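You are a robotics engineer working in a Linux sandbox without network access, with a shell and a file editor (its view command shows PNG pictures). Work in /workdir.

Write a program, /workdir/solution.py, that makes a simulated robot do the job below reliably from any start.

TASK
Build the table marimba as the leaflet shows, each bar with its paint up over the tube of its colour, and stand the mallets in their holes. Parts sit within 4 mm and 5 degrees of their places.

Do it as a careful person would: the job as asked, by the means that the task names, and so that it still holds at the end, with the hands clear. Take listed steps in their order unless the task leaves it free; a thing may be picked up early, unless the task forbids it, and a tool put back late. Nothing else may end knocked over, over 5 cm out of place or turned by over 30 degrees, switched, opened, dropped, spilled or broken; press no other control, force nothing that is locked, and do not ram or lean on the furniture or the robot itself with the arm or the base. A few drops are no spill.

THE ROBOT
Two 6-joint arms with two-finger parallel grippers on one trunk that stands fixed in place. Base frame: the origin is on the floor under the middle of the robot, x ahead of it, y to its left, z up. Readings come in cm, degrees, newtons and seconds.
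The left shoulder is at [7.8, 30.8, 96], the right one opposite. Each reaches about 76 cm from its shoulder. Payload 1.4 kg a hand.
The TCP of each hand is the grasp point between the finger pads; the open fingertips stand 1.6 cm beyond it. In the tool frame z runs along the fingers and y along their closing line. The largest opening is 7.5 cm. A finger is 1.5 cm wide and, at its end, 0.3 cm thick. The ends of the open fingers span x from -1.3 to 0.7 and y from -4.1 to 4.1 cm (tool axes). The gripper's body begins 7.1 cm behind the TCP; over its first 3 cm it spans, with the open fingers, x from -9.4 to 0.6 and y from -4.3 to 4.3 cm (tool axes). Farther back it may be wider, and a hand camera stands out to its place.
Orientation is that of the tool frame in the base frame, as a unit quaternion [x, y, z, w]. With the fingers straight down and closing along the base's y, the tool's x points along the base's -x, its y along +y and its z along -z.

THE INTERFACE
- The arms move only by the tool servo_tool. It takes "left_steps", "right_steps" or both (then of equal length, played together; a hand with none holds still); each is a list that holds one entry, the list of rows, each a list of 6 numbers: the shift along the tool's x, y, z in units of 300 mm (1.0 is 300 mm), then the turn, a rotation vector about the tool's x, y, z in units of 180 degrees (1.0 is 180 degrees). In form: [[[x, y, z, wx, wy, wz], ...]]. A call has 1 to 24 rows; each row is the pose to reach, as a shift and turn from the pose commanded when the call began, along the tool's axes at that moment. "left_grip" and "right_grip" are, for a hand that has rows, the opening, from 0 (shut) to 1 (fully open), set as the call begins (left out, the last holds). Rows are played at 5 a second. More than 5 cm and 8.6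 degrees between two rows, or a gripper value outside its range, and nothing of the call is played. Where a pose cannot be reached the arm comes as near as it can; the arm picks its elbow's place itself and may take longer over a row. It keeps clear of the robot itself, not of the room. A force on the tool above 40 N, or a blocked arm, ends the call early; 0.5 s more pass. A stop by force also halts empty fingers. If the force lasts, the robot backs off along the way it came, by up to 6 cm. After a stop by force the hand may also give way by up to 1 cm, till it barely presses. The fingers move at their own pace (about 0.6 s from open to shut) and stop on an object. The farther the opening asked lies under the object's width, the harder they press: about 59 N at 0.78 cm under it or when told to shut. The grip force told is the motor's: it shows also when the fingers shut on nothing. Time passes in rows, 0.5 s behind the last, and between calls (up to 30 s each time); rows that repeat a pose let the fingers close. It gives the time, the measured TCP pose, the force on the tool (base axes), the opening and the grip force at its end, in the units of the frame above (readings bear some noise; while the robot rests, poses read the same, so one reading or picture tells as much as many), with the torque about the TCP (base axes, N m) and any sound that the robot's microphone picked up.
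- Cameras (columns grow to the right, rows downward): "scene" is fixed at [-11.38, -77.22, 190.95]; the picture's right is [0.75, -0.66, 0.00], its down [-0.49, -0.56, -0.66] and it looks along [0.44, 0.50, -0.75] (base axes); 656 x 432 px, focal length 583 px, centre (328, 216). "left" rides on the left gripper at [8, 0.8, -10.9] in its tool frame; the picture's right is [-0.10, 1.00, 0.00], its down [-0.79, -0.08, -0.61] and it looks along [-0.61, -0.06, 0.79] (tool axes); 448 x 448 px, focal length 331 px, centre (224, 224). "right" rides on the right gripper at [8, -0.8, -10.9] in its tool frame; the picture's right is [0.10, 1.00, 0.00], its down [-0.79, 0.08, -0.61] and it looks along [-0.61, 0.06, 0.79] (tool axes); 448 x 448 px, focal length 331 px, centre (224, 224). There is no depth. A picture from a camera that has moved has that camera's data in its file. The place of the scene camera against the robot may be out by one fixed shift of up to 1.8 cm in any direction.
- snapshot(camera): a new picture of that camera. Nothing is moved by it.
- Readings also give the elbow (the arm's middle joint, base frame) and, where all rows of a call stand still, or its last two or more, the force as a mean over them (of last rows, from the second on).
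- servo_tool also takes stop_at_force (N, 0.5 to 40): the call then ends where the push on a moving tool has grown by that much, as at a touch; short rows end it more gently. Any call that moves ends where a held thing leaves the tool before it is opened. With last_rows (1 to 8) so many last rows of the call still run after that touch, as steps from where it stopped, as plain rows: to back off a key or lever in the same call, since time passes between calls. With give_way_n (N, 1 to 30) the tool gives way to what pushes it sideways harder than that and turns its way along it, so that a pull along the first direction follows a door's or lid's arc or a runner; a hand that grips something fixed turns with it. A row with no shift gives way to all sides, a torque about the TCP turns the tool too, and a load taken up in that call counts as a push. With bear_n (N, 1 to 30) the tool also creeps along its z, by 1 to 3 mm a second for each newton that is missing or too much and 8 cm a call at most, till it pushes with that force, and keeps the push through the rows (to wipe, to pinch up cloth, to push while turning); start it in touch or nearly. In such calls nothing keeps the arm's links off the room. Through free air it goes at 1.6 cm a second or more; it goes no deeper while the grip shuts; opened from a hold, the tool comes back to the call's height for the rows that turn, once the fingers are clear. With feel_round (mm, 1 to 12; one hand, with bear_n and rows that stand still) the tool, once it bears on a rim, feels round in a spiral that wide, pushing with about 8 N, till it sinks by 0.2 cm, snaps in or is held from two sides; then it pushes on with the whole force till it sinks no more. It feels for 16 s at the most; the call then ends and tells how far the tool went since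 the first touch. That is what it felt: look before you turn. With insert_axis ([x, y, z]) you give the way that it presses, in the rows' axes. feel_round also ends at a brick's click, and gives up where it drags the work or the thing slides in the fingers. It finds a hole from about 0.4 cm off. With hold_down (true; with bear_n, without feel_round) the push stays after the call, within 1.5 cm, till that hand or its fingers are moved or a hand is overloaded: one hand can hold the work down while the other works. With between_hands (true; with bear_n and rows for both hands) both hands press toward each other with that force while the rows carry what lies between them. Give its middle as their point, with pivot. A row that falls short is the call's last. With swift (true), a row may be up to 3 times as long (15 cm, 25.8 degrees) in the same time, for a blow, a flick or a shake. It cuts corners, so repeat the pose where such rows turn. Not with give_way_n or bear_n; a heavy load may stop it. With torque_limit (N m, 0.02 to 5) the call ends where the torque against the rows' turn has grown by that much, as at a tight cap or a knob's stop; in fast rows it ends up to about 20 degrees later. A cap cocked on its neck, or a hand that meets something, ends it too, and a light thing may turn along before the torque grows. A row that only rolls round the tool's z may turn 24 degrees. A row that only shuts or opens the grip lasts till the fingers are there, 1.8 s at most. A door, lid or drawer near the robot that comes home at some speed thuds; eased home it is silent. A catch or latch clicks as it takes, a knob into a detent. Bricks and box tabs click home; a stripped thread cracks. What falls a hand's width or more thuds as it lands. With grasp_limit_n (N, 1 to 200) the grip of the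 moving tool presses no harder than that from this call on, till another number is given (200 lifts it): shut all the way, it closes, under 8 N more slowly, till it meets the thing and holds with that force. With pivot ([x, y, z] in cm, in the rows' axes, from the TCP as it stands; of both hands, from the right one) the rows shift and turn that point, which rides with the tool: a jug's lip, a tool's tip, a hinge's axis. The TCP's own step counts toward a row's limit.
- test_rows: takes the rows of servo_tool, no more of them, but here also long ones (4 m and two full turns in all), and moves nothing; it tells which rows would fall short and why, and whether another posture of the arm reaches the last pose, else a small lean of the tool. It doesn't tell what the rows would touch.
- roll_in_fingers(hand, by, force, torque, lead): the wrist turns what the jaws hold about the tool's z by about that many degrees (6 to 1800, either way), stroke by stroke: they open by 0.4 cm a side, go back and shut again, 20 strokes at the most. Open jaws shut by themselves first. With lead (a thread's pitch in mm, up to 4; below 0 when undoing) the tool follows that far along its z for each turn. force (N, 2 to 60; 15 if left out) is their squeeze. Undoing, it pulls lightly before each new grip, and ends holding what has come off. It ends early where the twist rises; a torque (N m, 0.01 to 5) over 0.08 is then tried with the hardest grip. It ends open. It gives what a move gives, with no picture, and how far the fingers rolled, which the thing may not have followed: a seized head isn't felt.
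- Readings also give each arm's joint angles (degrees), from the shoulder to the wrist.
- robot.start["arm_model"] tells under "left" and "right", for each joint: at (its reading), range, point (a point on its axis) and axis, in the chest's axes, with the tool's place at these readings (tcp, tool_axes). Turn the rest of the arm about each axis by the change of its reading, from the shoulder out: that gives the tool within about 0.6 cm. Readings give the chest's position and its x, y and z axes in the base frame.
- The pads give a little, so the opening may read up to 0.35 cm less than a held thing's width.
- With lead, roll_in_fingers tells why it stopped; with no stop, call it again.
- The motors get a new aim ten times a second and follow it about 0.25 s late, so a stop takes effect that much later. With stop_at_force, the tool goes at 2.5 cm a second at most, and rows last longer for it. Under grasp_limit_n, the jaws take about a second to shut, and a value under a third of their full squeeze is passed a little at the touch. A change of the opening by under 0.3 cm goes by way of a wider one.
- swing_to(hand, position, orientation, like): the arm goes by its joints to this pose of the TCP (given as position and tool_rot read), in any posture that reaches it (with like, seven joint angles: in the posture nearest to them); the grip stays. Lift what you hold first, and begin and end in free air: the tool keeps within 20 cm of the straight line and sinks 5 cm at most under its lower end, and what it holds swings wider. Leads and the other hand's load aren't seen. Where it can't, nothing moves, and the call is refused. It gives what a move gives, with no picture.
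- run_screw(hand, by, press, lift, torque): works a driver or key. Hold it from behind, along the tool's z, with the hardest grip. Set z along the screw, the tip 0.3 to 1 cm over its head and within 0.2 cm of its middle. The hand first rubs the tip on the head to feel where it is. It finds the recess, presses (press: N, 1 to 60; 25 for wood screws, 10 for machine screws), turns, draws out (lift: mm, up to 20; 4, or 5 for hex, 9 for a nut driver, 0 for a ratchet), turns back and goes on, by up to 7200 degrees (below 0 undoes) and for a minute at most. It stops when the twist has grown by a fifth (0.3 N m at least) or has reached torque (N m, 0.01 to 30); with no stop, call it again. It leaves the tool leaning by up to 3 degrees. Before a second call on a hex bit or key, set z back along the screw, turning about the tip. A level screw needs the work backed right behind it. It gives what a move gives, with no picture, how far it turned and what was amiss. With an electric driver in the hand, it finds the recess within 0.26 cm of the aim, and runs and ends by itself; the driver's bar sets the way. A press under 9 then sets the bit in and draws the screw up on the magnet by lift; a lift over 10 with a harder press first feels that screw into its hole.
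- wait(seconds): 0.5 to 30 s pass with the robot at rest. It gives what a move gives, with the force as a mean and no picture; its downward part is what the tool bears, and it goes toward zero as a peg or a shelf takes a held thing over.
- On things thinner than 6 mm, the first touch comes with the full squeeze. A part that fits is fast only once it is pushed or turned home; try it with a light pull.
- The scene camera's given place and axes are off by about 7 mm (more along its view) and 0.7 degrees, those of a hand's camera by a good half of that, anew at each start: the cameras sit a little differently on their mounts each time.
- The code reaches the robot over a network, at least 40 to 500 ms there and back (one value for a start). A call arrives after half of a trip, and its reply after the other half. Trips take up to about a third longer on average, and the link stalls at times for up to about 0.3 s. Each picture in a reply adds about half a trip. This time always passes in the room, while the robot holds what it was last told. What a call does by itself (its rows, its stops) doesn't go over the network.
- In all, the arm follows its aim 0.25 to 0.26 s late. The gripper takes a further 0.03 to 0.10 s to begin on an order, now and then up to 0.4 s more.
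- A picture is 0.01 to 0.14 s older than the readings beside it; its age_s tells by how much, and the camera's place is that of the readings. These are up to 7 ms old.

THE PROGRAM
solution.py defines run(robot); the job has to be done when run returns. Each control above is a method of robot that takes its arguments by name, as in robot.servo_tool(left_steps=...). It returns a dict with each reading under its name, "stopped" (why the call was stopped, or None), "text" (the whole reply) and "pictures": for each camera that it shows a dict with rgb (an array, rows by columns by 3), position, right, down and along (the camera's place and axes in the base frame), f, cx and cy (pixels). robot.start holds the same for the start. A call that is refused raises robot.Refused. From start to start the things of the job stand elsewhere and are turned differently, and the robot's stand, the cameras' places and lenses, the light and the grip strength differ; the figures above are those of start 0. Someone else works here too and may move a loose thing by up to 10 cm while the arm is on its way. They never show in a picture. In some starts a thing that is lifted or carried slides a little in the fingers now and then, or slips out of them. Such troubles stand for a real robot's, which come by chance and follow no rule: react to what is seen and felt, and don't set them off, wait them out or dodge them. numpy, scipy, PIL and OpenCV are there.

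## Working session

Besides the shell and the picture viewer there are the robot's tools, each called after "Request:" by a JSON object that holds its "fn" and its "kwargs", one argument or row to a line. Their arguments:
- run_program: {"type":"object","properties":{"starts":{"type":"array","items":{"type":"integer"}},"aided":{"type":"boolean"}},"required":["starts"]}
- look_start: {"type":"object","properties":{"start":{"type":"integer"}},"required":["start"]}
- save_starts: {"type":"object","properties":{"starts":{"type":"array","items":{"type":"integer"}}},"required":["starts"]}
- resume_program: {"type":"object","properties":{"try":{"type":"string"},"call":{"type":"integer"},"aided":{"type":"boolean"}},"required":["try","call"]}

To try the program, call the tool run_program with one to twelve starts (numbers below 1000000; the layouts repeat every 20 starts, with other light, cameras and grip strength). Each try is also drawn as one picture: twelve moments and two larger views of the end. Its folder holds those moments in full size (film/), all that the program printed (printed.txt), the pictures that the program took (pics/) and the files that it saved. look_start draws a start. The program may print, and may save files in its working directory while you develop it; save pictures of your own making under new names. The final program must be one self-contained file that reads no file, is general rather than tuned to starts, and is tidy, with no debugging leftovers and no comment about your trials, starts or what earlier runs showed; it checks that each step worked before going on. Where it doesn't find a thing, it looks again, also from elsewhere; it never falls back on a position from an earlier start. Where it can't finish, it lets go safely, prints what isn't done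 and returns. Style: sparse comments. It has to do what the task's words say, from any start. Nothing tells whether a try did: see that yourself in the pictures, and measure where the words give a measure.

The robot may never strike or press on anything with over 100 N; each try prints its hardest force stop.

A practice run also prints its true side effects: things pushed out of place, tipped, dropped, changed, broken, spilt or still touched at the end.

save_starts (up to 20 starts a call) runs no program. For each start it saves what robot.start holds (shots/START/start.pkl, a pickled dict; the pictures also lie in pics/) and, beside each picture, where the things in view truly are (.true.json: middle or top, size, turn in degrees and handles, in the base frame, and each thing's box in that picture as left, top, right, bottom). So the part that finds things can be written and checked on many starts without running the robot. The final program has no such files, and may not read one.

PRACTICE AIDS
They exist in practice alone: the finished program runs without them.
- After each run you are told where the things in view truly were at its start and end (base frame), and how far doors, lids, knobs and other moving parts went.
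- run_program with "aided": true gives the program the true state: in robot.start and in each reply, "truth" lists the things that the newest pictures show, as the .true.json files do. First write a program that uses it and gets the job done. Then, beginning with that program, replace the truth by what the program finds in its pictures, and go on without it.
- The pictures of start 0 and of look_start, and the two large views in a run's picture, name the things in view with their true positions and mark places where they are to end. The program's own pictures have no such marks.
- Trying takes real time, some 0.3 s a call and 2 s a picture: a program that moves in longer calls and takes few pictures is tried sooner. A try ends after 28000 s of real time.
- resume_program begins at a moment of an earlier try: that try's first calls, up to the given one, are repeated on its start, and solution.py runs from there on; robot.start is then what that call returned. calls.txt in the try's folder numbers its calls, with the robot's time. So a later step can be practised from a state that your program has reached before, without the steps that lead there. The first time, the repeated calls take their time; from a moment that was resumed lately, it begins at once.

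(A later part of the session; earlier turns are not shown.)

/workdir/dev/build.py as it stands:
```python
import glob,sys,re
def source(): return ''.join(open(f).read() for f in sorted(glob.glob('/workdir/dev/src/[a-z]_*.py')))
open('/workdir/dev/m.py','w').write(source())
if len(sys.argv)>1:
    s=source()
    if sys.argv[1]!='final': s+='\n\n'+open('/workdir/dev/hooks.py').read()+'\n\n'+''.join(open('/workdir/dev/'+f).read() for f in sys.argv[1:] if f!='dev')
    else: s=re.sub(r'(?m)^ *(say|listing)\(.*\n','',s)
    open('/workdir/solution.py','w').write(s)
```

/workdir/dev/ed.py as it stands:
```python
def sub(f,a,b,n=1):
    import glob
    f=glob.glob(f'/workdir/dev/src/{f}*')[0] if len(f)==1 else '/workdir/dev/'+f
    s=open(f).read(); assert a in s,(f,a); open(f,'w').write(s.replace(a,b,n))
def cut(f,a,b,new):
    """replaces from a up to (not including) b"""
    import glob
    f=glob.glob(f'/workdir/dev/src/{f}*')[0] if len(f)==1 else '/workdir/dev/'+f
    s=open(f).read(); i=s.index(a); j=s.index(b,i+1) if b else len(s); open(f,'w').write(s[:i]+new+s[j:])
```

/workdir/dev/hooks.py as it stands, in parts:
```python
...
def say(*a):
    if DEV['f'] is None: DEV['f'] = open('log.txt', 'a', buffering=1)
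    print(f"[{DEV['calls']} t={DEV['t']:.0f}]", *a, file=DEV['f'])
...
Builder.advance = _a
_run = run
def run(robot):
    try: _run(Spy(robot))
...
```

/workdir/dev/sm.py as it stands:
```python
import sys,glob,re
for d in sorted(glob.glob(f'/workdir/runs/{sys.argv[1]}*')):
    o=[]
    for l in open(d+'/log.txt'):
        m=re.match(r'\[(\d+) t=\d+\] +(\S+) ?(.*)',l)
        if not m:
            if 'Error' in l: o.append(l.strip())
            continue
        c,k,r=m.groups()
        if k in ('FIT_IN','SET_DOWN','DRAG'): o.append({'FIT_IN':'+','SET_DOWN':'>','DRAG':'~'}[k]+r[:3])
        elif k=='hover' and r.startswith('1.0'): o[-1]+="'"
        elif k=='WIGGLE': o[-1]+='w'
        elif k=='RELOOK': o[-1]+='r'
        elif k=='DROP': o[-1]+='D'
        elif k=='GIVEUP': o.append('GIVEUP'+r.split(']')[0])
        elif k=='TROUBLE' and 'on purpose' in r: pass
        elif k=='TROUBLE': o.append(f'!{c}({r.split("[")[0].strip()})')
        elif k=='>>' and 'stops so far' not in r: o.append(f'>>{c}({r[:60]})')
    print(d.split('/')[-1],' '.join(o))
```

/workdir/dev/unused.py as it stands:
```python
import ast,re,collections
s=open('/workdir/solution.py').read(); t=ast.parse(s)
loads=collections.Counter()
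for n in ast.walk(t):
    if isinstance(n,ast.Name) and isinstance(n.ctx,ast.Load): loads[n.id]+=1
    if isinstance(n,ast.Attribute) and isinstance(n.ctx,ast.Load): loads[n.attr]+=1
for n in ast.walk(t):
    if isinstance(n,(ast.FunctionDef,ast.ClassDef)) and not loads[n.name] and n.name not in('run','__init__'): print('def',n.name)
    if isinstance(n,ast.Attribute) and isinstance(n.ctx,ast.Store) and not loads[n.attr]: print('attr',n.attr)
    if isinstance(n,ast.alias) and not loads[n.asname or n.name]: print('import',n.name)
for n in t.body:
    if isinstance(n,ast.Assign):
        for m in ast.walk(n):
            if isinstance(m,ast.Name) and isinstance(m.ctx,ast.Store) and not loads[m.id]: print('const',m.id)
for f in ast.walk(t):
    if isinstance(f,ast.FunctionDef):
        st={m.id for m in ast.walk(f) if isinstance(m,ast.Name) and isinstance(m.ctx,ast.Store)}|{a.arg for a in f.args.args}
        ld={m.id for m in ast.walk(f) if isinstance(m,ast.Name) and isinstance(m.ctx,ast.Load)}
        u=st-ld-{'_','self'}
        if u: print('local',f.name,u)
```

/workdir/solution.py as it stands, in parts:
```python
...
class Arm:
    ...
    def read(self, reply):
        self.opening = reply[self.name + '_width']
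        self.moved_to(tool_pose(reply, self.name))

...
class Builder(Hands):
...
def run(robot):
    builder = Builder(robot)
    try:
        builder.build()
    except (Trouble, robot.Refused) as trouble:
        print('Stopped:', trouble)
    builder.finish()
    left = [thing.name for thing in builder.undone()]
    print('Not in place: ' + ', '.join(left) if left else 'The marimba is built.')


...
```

```bash
cd /workdir/runs; grep -H "FIT_IN mallet\|SET_DOWN mallet" 024_*/log.txt 028_*/log.txt | sed 's/log.txt//' | cut -c1-190
```

```text
024_start108/:[602 t=906] FIT_IN mallet at [32.99 25.58 76.49] left score 0.85 tilt 64 hold [-0.45  0.   -2.78] goal [57.63 33.09 90.75] yaw -11
024_start108/:[630 t=954] FIT_IN mallet at [33.82  2.08 76.5 ] left score 0.84 tilt 64 hold [-1.02 -0.18 -2.5 ] goal [56.89 -6.84 90.81] yaw -1
024_start111/:[703 t=1326] FIT_IN mallet at [38.08 17.75 76.34] left score 0.82 tilt 64 hold [-1.03  0.   -2.5 ] goal [64.79 19.   90.61] yaw -16
024_start111/:[736 t=1390] SET_DOWN mallet at [ 37.41 -10.66  76.35] yaw 90 left score 0.58 tilt 89 hold [-1.13 -0.2  -2.98] goal [44.   -2.   74.95] yaw -121
024_start111/:[758 t=1428] FIT_IN mallet at [43.98 -1.81 75.22] right score 0.77 tilt 69 hold [-1.01 -0.37 -2.59] goal [ 60.5  -20.77  90.62] yaw -16
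024_start112/:[674 t=1087] FIT_IN mallet at [ 39.22 -11.9   76.34] right score 0.78 tilt 64 hold [-0.45  0.   -2.78] goal [ 60.59 -23.93  90.65] yaw 3
024_start112/:[702 t=1137] FIT_IN mallet at [39.2  11.35 76.36] left score 0.58 tilt 64 hold [-0.45  0.   -2.78] goal [65.59 15.85 90.64] yaw -17
024_start113/:[782 t=1253] FIT_IN mallet at [ 37.15 -13.76  76.52] right score 0.92 tilt 64 hold [-0.45  0.   -2.78] goal [ 67.57 -22.32  90.75] yaw 22
024_start113/:[808 t=1300] FIT_IN mallet at [38.47 16.48 76.53] left score 0.85 tilt 64 hold [-0.45  0.   -2.78] goal [59.2  16.74 90.84] yaw -18
024_start113/:[857 t=1383] FIT_IN mallet at [59.22 16.86 90.82] left score 1.18 tilt 64 hold [-0.42  0.15 -2.78] goal [59.3  16.84 90.82] yaw 2
024_start114/:[674 t=1102] FIT_IN mallet at [37.18 -5.79 76.43] left score 0.88 tilt 89 hold [-0.5   0.   -2.99] goal [65.08 18.7  90.74] yaw -66
024_start114/:[710 t=1179] FIT_IN mallet at [65.14 18.95 90.74] left score 1.17 tilt 64 hold [-0.42  0.15 -2.78] goal [65.13 18.85 90.74] yaw 4
024_start114/:[736 t=1218] FIT_IN mallet at [37.76 15.55 76.47] left score 0.42 tilt 84 hold [-0.5   0.    0.05] goal [ 61.22 -20.99  90.74] yaw -36
024_start114/:[774 t=1314] FIT_IN mallet at [37.62 15.67 76.82] right score 0.52 tilt 94 hold [-0.5   0.   -3.03] goal [ 61.2  -20.93  90.77] yaw 64
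024_start115/:[888 t=1655] FIT_IN mallet at [ 37.42 -17.34  76.78] right score 0.82 tilt 64 hold [-1.03  0.   -2.5 ] goal [ 67.37 -18.85  91.06] yaw 16
024_start115/:[914 t=1705] FIT_IN mallet at [36.66 12.84 76.77] left score 0.63 tilt 64 hold [-1.02 -0.18 -2.5 ] goal [63.29 20.94 91.08] yaw -14
024_start116/:[696 t=1139] FIT_IN mallet at [ 38.9  -11.95  76.38] left score 0.53 tilt 89 hold [-0.49 -0.09 -3.59] goal [59.36 20.01 90.68] yaw -66
024_start116/:[722 t=1188] FIT_IN mallet at [38.24 11.16 76.35] right score 0.44 tilt 89 hold [-0.49  0.09 -2.99] goal [ 62.18 -19.88  90.64] yaw 74
024_start117/:[689 t=1119] FIT_IN mallet at [38.22 -6.83 76.32] left score 0.94 tilt 89 hold [-0.5   0.   -2.99] goal [61.66 22.02 90.61] yaw -52
024_start117/:[715 t=1164] FIT_IN mallet at [38.83 14.02 76.33] right score 0.38 tilt 94 hold [-0.49  0.09 -3.03] goal [ 67.01 -17.58  90.57] yaw 78
024_start118/:[601 t=964] FIT_IN mallet at [38.38  8.53 76.67] right score 0.48 tilt 84 hold [-0.49  0.09 -2.95] goal [ 62.5  -23.71  90.93] yaw 74
024_start118/:[628 t=1015] FIT_IN mallet at [ 37.73 -14.44  76.64] left score 0.42 tilt 94 hold [-0.49 -0.09 -3.03] goal [60.03 16.04 90.93] yaw -77
024_start119/:[678 t=1136] FIT_IN mallet at [36.55 14.43 76.67] left score 1.00 tilt 64 hold [-0.45  0.   -2.78] goal [58.7  20.3  90.96] yaw -6
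024_start119/:[704 t=1185] FIT_IN mallet at [37.63 -9.66 76.67] right score 0.81 tilt 64 hold [-1.03  0.   -2.5 ] goal [ 61.57 -19.62  90.95] yaw 14
028_start120/:[679 t=1105] FIT_IN mallet at [38.58 13.15 76.44] left score 0.88 tilt 64 hold [-0.45  0.   -2.78] goal [64.69 18.27 90.71] yaw -17
028_start120/:[707 t=1156] SET_DOWN mallet at [ 37.52 -11.2   76.43] yaw -96 left score 0.55 tilt 94 hold [-1.13 -0.2  -3.08] goal [44.   -4.   75.03] yaw -151
028_start120/:[728 t=1186] FIT_IN mallet at [43.72 -4.15 75.03] right score 0.77 tilt 64 hold [-1.02 -0.18 -2.5 ] goal [ 59.51 -21.31  90.69] yaw 2
028_start121/:[657 t=1253] FIT_IN mallet at [ 36.8  -12.86  76.57] right score 0.81 tilt 64 hold [-1.03  0.   -2.5 ] goal [ 64.42 -22.61  90.83] yaw 15
028_start121/:[705 t=1339] FIT_IN mallet at [38.81  9.37 76.61] left score 0.56 tilt 64 hold [-0.44 -0.08 -2.78] goal [61.2  17.23 90.88] yaw -25
028_start122/:[667 t=1130] FIT_IN mallet at [ 35.53 -15.3   76.58] right score 0.79 tilt 64 hold [-1.02  0.18 -2.5 ] goal [ 62.74 -19.63  90.82] yaw 23
028_start122/:[693 t=1179] SET_DOWN mallet at [37.83 11.57 76.63] yaw 96 right score 0.55 tilt 94 hold [-1.13  0.2  -3.08] goal [42.    4.   75.19] yaw 121
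028_start122/:[714 t=1213] FIT_IN mallet at [42.14  4.06 75.41] left score 0.73 tilt 79 hold [-1.11  0.2  -2.78] goal [60.49 20.4  90.9 ] yaw -7
028_start123/:[696 t=1426] FIT_IN mallet at [38.12  9.88 76.4 ] left score 0.84 tilt 64 hold [-0.45  0.   -2.78] goal [66.15 19.98 90.68] yaw -20
028_start123/:[738 t=1525] FIT_IN mallet at [38.1   9.68 76.82] left score 0.85 tilt 64 hold [-0.44 -0.08 -2.78] goal [66.   20.11 90.7 ] yaw -30
028_start123/:[765 t=1583] FIT_IN mallet at [ 38.38 -13.45  76.42] right score 0.66 tilt 64 hold [-0.45  0.   -2.78] goal [ 59.   -19.32  90.69] yaw 10
028_start124/:[693 t=1332] FIT_IN mallet at [36.67 -5.88 76.49] left score 0.93 tilt 89 hold [-0.5   0.   -2.99] goal [61.03 24.72 90.79] yaw -54
028_start124/:[721 t=1388] FIT_IN mallet at [36.88 15.48 76.51] right score 0.52 tilt 94 hold [-0.49  0.09 -3.63] goal [ 65.27 -15.06  90.75] yaw 86
028_start125/:[749 t=1290] FIT_IN mallet at [36.42 19.3  76.69] left score 0.88 tilt 64 hold [-0.45  0.   -2.78] goal [63.17 26.91 90.94] yaw -13
028_start125/:[775 t=1333] SET_DOWN mallet at [35.31 -3.74 76.68] yaw -90 left score 0.68 tilt 74 hold [-1.09 -0.19 -2.68] goal [42.   -6.   75.27] yaw -16
028_start125/:[797 t=1369] FIT_IN mallet at [42.21 -6.25 75.44] right score 0.71 tilt 79 hold [-1.11 -0.2  -2.78] goal [ 61.34 -12.93  90.98] yaw 67
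028_start126/:[683 t=1115] FIT_IN mallet at [37.82 12.3  76.48] left score 0.89 tilt 64 hold [-0.45  0.   -2.78] goal [59.53 18.67 90.74] yaw -16
028_start126/:[709 t=1161] FIT_IN mallet at [ 37.39 -13.23  76.5 ] right score 0.82 tilt 64 hold [-1.03  0.   -2.5 ] goal [ 62.38 -21.24  90.77] yaw 14
028_start129/:[761 t=1294] FIT_IN mallet at [37.81 16.16 76.49] left score 1.00 tilt 64 hold [-0.45  0.   -2.78] goal [64.18 20.64 90.76] yaw -13
028_start129/:[789 t=1341] FIT_IN mallet at [ 37.09 -17.43  76.49] right score 0.82 tilt 64 hold [-1.03  0.   -2.5 ] goal [ 62.12 -19.31  90.77] yaw 7
028_start130/:[697 t=1235] FIT_IN mallet at [38.32 21.03 76.56] left score 0.82 tilt 64 hold [-1.03  0.   -2.5 ] goal [64.18 29.06 90.78] yaw -16
028_start130/:[725 t=1288] SET_DOWN mallet at [37.43 -6.81 76.59] yaw 87 left score 0.65 tilt 79 hold [-1.11 -0.2  -2.78] goal [42.    2.   75.15] yaw -121
028_start130/:[746 t=1322] FIT_IN mallet at [41.85  1.94 75.34] right score 0.82 tilt 64 hold [-1.02 -0.18 -2.5 ] goal [ 59.83 -10.69  90.84] yaw 14
028_start130/:[765 t=1362] FIT_IN mallet at [41.67  2.03 75.34] right score 0.79 tilt 69 hold [-1.07  0.   -2.59] goal [ 59.9  -10.66  90.85] yaw 24
028_start133/:[800 t=1336] FIT_IN mallet at [38.23 16.72 76.53] left score 1.08 tilt 64 hold [-0.45  0.   -2.78] goal [58.98 17.3  90.81] yaw -17
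028_start133/:[826 t=1380] FIT_IN mallet at [ 37.17 -13.49  76.52] right score 0.88 tilt 64 hold [-0.45  0.   -2.78] goal [ 67.75 -21.74  90.74] yaw 23
028_start135/:[792 t=1701] FIT_IN mallet at [ 37.41 -17.39  76.76] right score 0.82 tilt 64 hold [-1.03  0.   -2.5 ] goal [ 67.41 -18.95  91.04] yaw 16
028_start135/:[825 t=1767] FIT_IN mallet at [36.66 12.81 76.74] left score 0.64 tilt 64 hold [-0.45  0.   -2.78] goal [63.18 20.85 91.05] yaw -14
```

```bash
cd /workdir/runs; grep -H "TROUBLE" 024_*/log.txt 028_*/log.txt | grep -v "no way to mount the orange" | sed 's/log.txt//' | cut -c1-170; cd ../dev; python sm.py 028 | cut -c1-200
```

```text
024_start111/:[518 t=951] TROUBLE an arm was stopped on its way ['fit_in:1619', 'carry:1594', 'travel:1240', '_fo:1976', 'follow:1116']
024_start112/:[109 t=175] TROUBLE an arm was stopped on its way ['fit_in:1619', 'carry:1594', 'travel:1240', '_fo:1976', 'follow:1116']
024_start113/:[536 t=822] TROUBLE the right arm cannot reach that far ['drag:1763', 'glide:1129']
024_start113/:[868 t=1406] TROUBLE the mallet is not between the fingers ['fit_in:1618', 'take:1532', 'inspect:1487', '<genexpr>:1487', 'inspect_hand:1491']
024_start114/:[751 t=1258] TROUBLE the frame is not in sight ['fit_in:1620', 'expect_frame:1557']
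024_start115/:[362 t=556] TROUBLE an arm was stopped on its way ['fit_in:1619', 'carry:1594', 'travel:1240', '_fo:1976', 'follow:1116']
024_start115/:[464 t=754] TROUBLE the left arm cannot reach that far ['drag:1763', 'glide:1129']
024_start115/:[483 t=803] TROUBLE the green bar is not in sight ['drag:1762', 'watch:1481']
024_start115/:[526 t=904] TROUBLE an arm was stopped on its way ['drag:1765', 'glide:1130', '_fo:1976', 'follow:1116']
024_start115/:[568 t=1019] TROUBLE the green bar is not in sight ['drag:1762', 'watch:1481']
024_start115/:[587 t=1067] TROUBLE the left arm cannot reach that far ['drag:1763', 'glide:1129']
024_start115/:[597 t=1086] TROUBLE an arm was stopped on its way ['drag:1765', 'glide:1130', '_fo:1976', 'follow:1116']
024_start117/:[44 t=73] TROUBLE the green tube has moved ['fit_in:1618', 'take:1517', 'watch:1483']
024_start117/:[747 t=1230] TROUBLE no way to mount the mallet
028_start120/:[182 t=304] TROUBLE the teal tube has moved ['fit_in:1616', 'take:1515', 'watch:1481']
028_start123/:[723 t=1482] TROUBLE the mallet is not in sight ['fit_in:1619', 'insert:1565', 'inspect:1485', '<genexpr>:1485', 'inspect_hand:1497']
028_start125/:[56 t=116] TROUBLE an arm was stopped on its way ['fit_in:1617', 'carry:1592', 'travel:1238', '_fo:1979', 'follow:1114']
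028_start126/:[488 t=797] TROUBLE the blue bar is not in sight ['set_down:1611', 'watch:1479']
028_start126/:[583 t=964] TROUBLE the blue bar is not in sight ['fit_in:1616', 'take:1515', 'watch:1479']
028_start126/:[621 t=1026] TROUBLE the teal bar has moved ['fit_in:1616', 'take:1515', 'watch:1481']
028_start129/:[47 t=93] TROUBLE the green tube has moved ['fit_in:1616', 'take:1515', 'watch:1481']
028_start129/:[376 t=590] TROUBLE an arm was stopped on its way ['fit_in:1616', 'take:1529', 'lift:1504', 'glide:1128', '_fo:1979', 'follow:1114']
028_start130/:[21 t=53] TROUBLE the green tube has moved ['fit_in:1616', 'take:1515', 'watch:1481']
028_start130/:[757 t=1344] TROUBLE the mallet is not between the fingers ['fit_in:1616', 'take:1530', 'inspect:1485', '<genexpr>:1485', 'inspect_hand:1489']
028_start133/:[724 t=1226] TROUBLE the teal bar is not in sight ['fit_in:1616', 'take:1515', 'watch:1479']
028_start135/:[424 t=838] TROUBLE the green bar has moved ['drag:1760', 'watch:1481']
028_start120 +ora' +gre' +red' +yel'w +whi' +pur' +tea !182(the teal tube has moved) +tea' +blu' +rai'w +rai'w +yel' >pur ~red +red' >whi ~blu >blu ~ora >ora +ora' ~gre +gre' +whi'w' +blu' +tea' >pur 
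028_start121 +red' +ora' +gre' +yel'w +whi' +pur' +blu' +tea' +rai' +rai' +yel' >pur ~red +red' ~gre +gre'w' >tea >whi ~blu >blu ~ora >ora +ora' +whi' +blu' +tea' +pur' +mal'w'w'w +mal'
028_start122 +red' +gre' +ora' +yel'w +pur' +whi' +tea'w +blu' +rai'w'w +rai' +yel'w >pur ~red +red' >whi ~blu ~blu >blu ~ora >ora +ora' ~gre +gre' +whi' +blu' +pur' +tea'w'w +mal' >mal +mal'
028_start123 +ora'w +gre' +red' +yel' +whi' +pur'w +tea' +blu'w +rai'w +rai' +yel' >pur ~red ~red +red'w >whi ~blu >blu ~ora >ora +ora'w' ~gre +gre' +whi' +blu' +tea' >pur +pur' +malr'rrr !723(the mal
028_start124 +ora' +gre' +red'w +yel' +whi' +tea' +pur' +blu' +rai' +rai' +yel'w >pur ~red +redr' >whi ~blu >blu ~ora >ora +ora' ~gre +gre' +whi' +blu' +tea' >pur +pur' +mal'w +mal'
028_start125 +red >>56(stopped in row 14 (left hand): the held thing left the tool;) !56(an arm was stopped on its way) >red +red' +gre' +ora' >yel +yel'w +whi' +blu'w +pur' +tea' +rai' +rai' +yel' >p
028_start126 +red' +ora'w +gre'w +yel'w +whi' +pur' +tea' +blu' +rai'w +rai' +yel' >pur ~red ~red +red' ~gre ~gre +gre' >whi ~blu >blu !488(the blue bar is not in sight) ~ora >ora +ora' +whi' +blu !58
028_start127 +ora' +gre' +red' +yel'w +whi' +pur' +tea'w +blu'w +rai'w +rai'w +yel' >pur ~red +red' >whi ~blu >blu ~ora ~ora ~gre ~gre ~gre +gre' !528(no way to mount the orange bar) !533(no way to mo
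028_start129 +red'w +gre !47(the green tube has moved) +gre' +ora' +yel' +whi' +pur'w +tea' +blu' +rai' +rai'w +yel' >pur ~red +red >>376(stopped in row 5 (left hand): the held thing left the tool; ) 
028_start130 +gre !21(the green tube has moved) +gre' +red'w +ora' +yel' +whi'w' +blu' +pur'w +tea' +rai'w +rai'w +yel' >pur ~red +red' ~gre +gre' >whi ~blu >blu ~ora >ora +ora' +whi' +purr' >blu +blu
028_start133 +red' +ora' +gre'w +yel'w +whi' +tea'w +pur' >blu +blu' +rai'w +rai' >yel +yel' >pur ~red +red' >whi ~blu >blu ~ora >ora +ora' ~gre ~gre ~gre >gre +gre' +pur' +whi' +tea !724(the teal bar
028_start135 +red'w +ora' +gre' +yel' +whi' +blu' +pur' +tea' +rai'w +rai' >yel +yel' >pur ~red +red' ~gre !424(the green bar has moved) ~blu >whi ~blu >blu ~ora ~ora >ora +ora' ~gre ~gre ~gre ~gre ~g
```

```bash
cd /workdir/dev; cat > e_.py <<'EOF'
from ed import *
sub('i', """    except (Trouble, robot.Refused) as trouble:
        print('Stopped:', trouble)
""", """    except Exception as trouble:  # whatever ends the work, the hands must let go
        print('Stopped:', trouble)
""")
sub('hooks.py', """_run = run
""", """_build = Builder.build
def _b(w):
    try: _build(w)
    except Exception: say(_tb.format_exc()); raise
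Builder.build = _b
_run = run
""")
EOF
python e_.py; python build.py dev; python unused.py; rm -rf bak/src_032; cp -r src bak/src_032; python -c "import ast;ast.parse(open('/workdir/solution.py').read())"
```

```text
def resume
def __getattr__
attr told
const _measure
const _seek
local fits_text {'T'}
local _mv {'w'}
```

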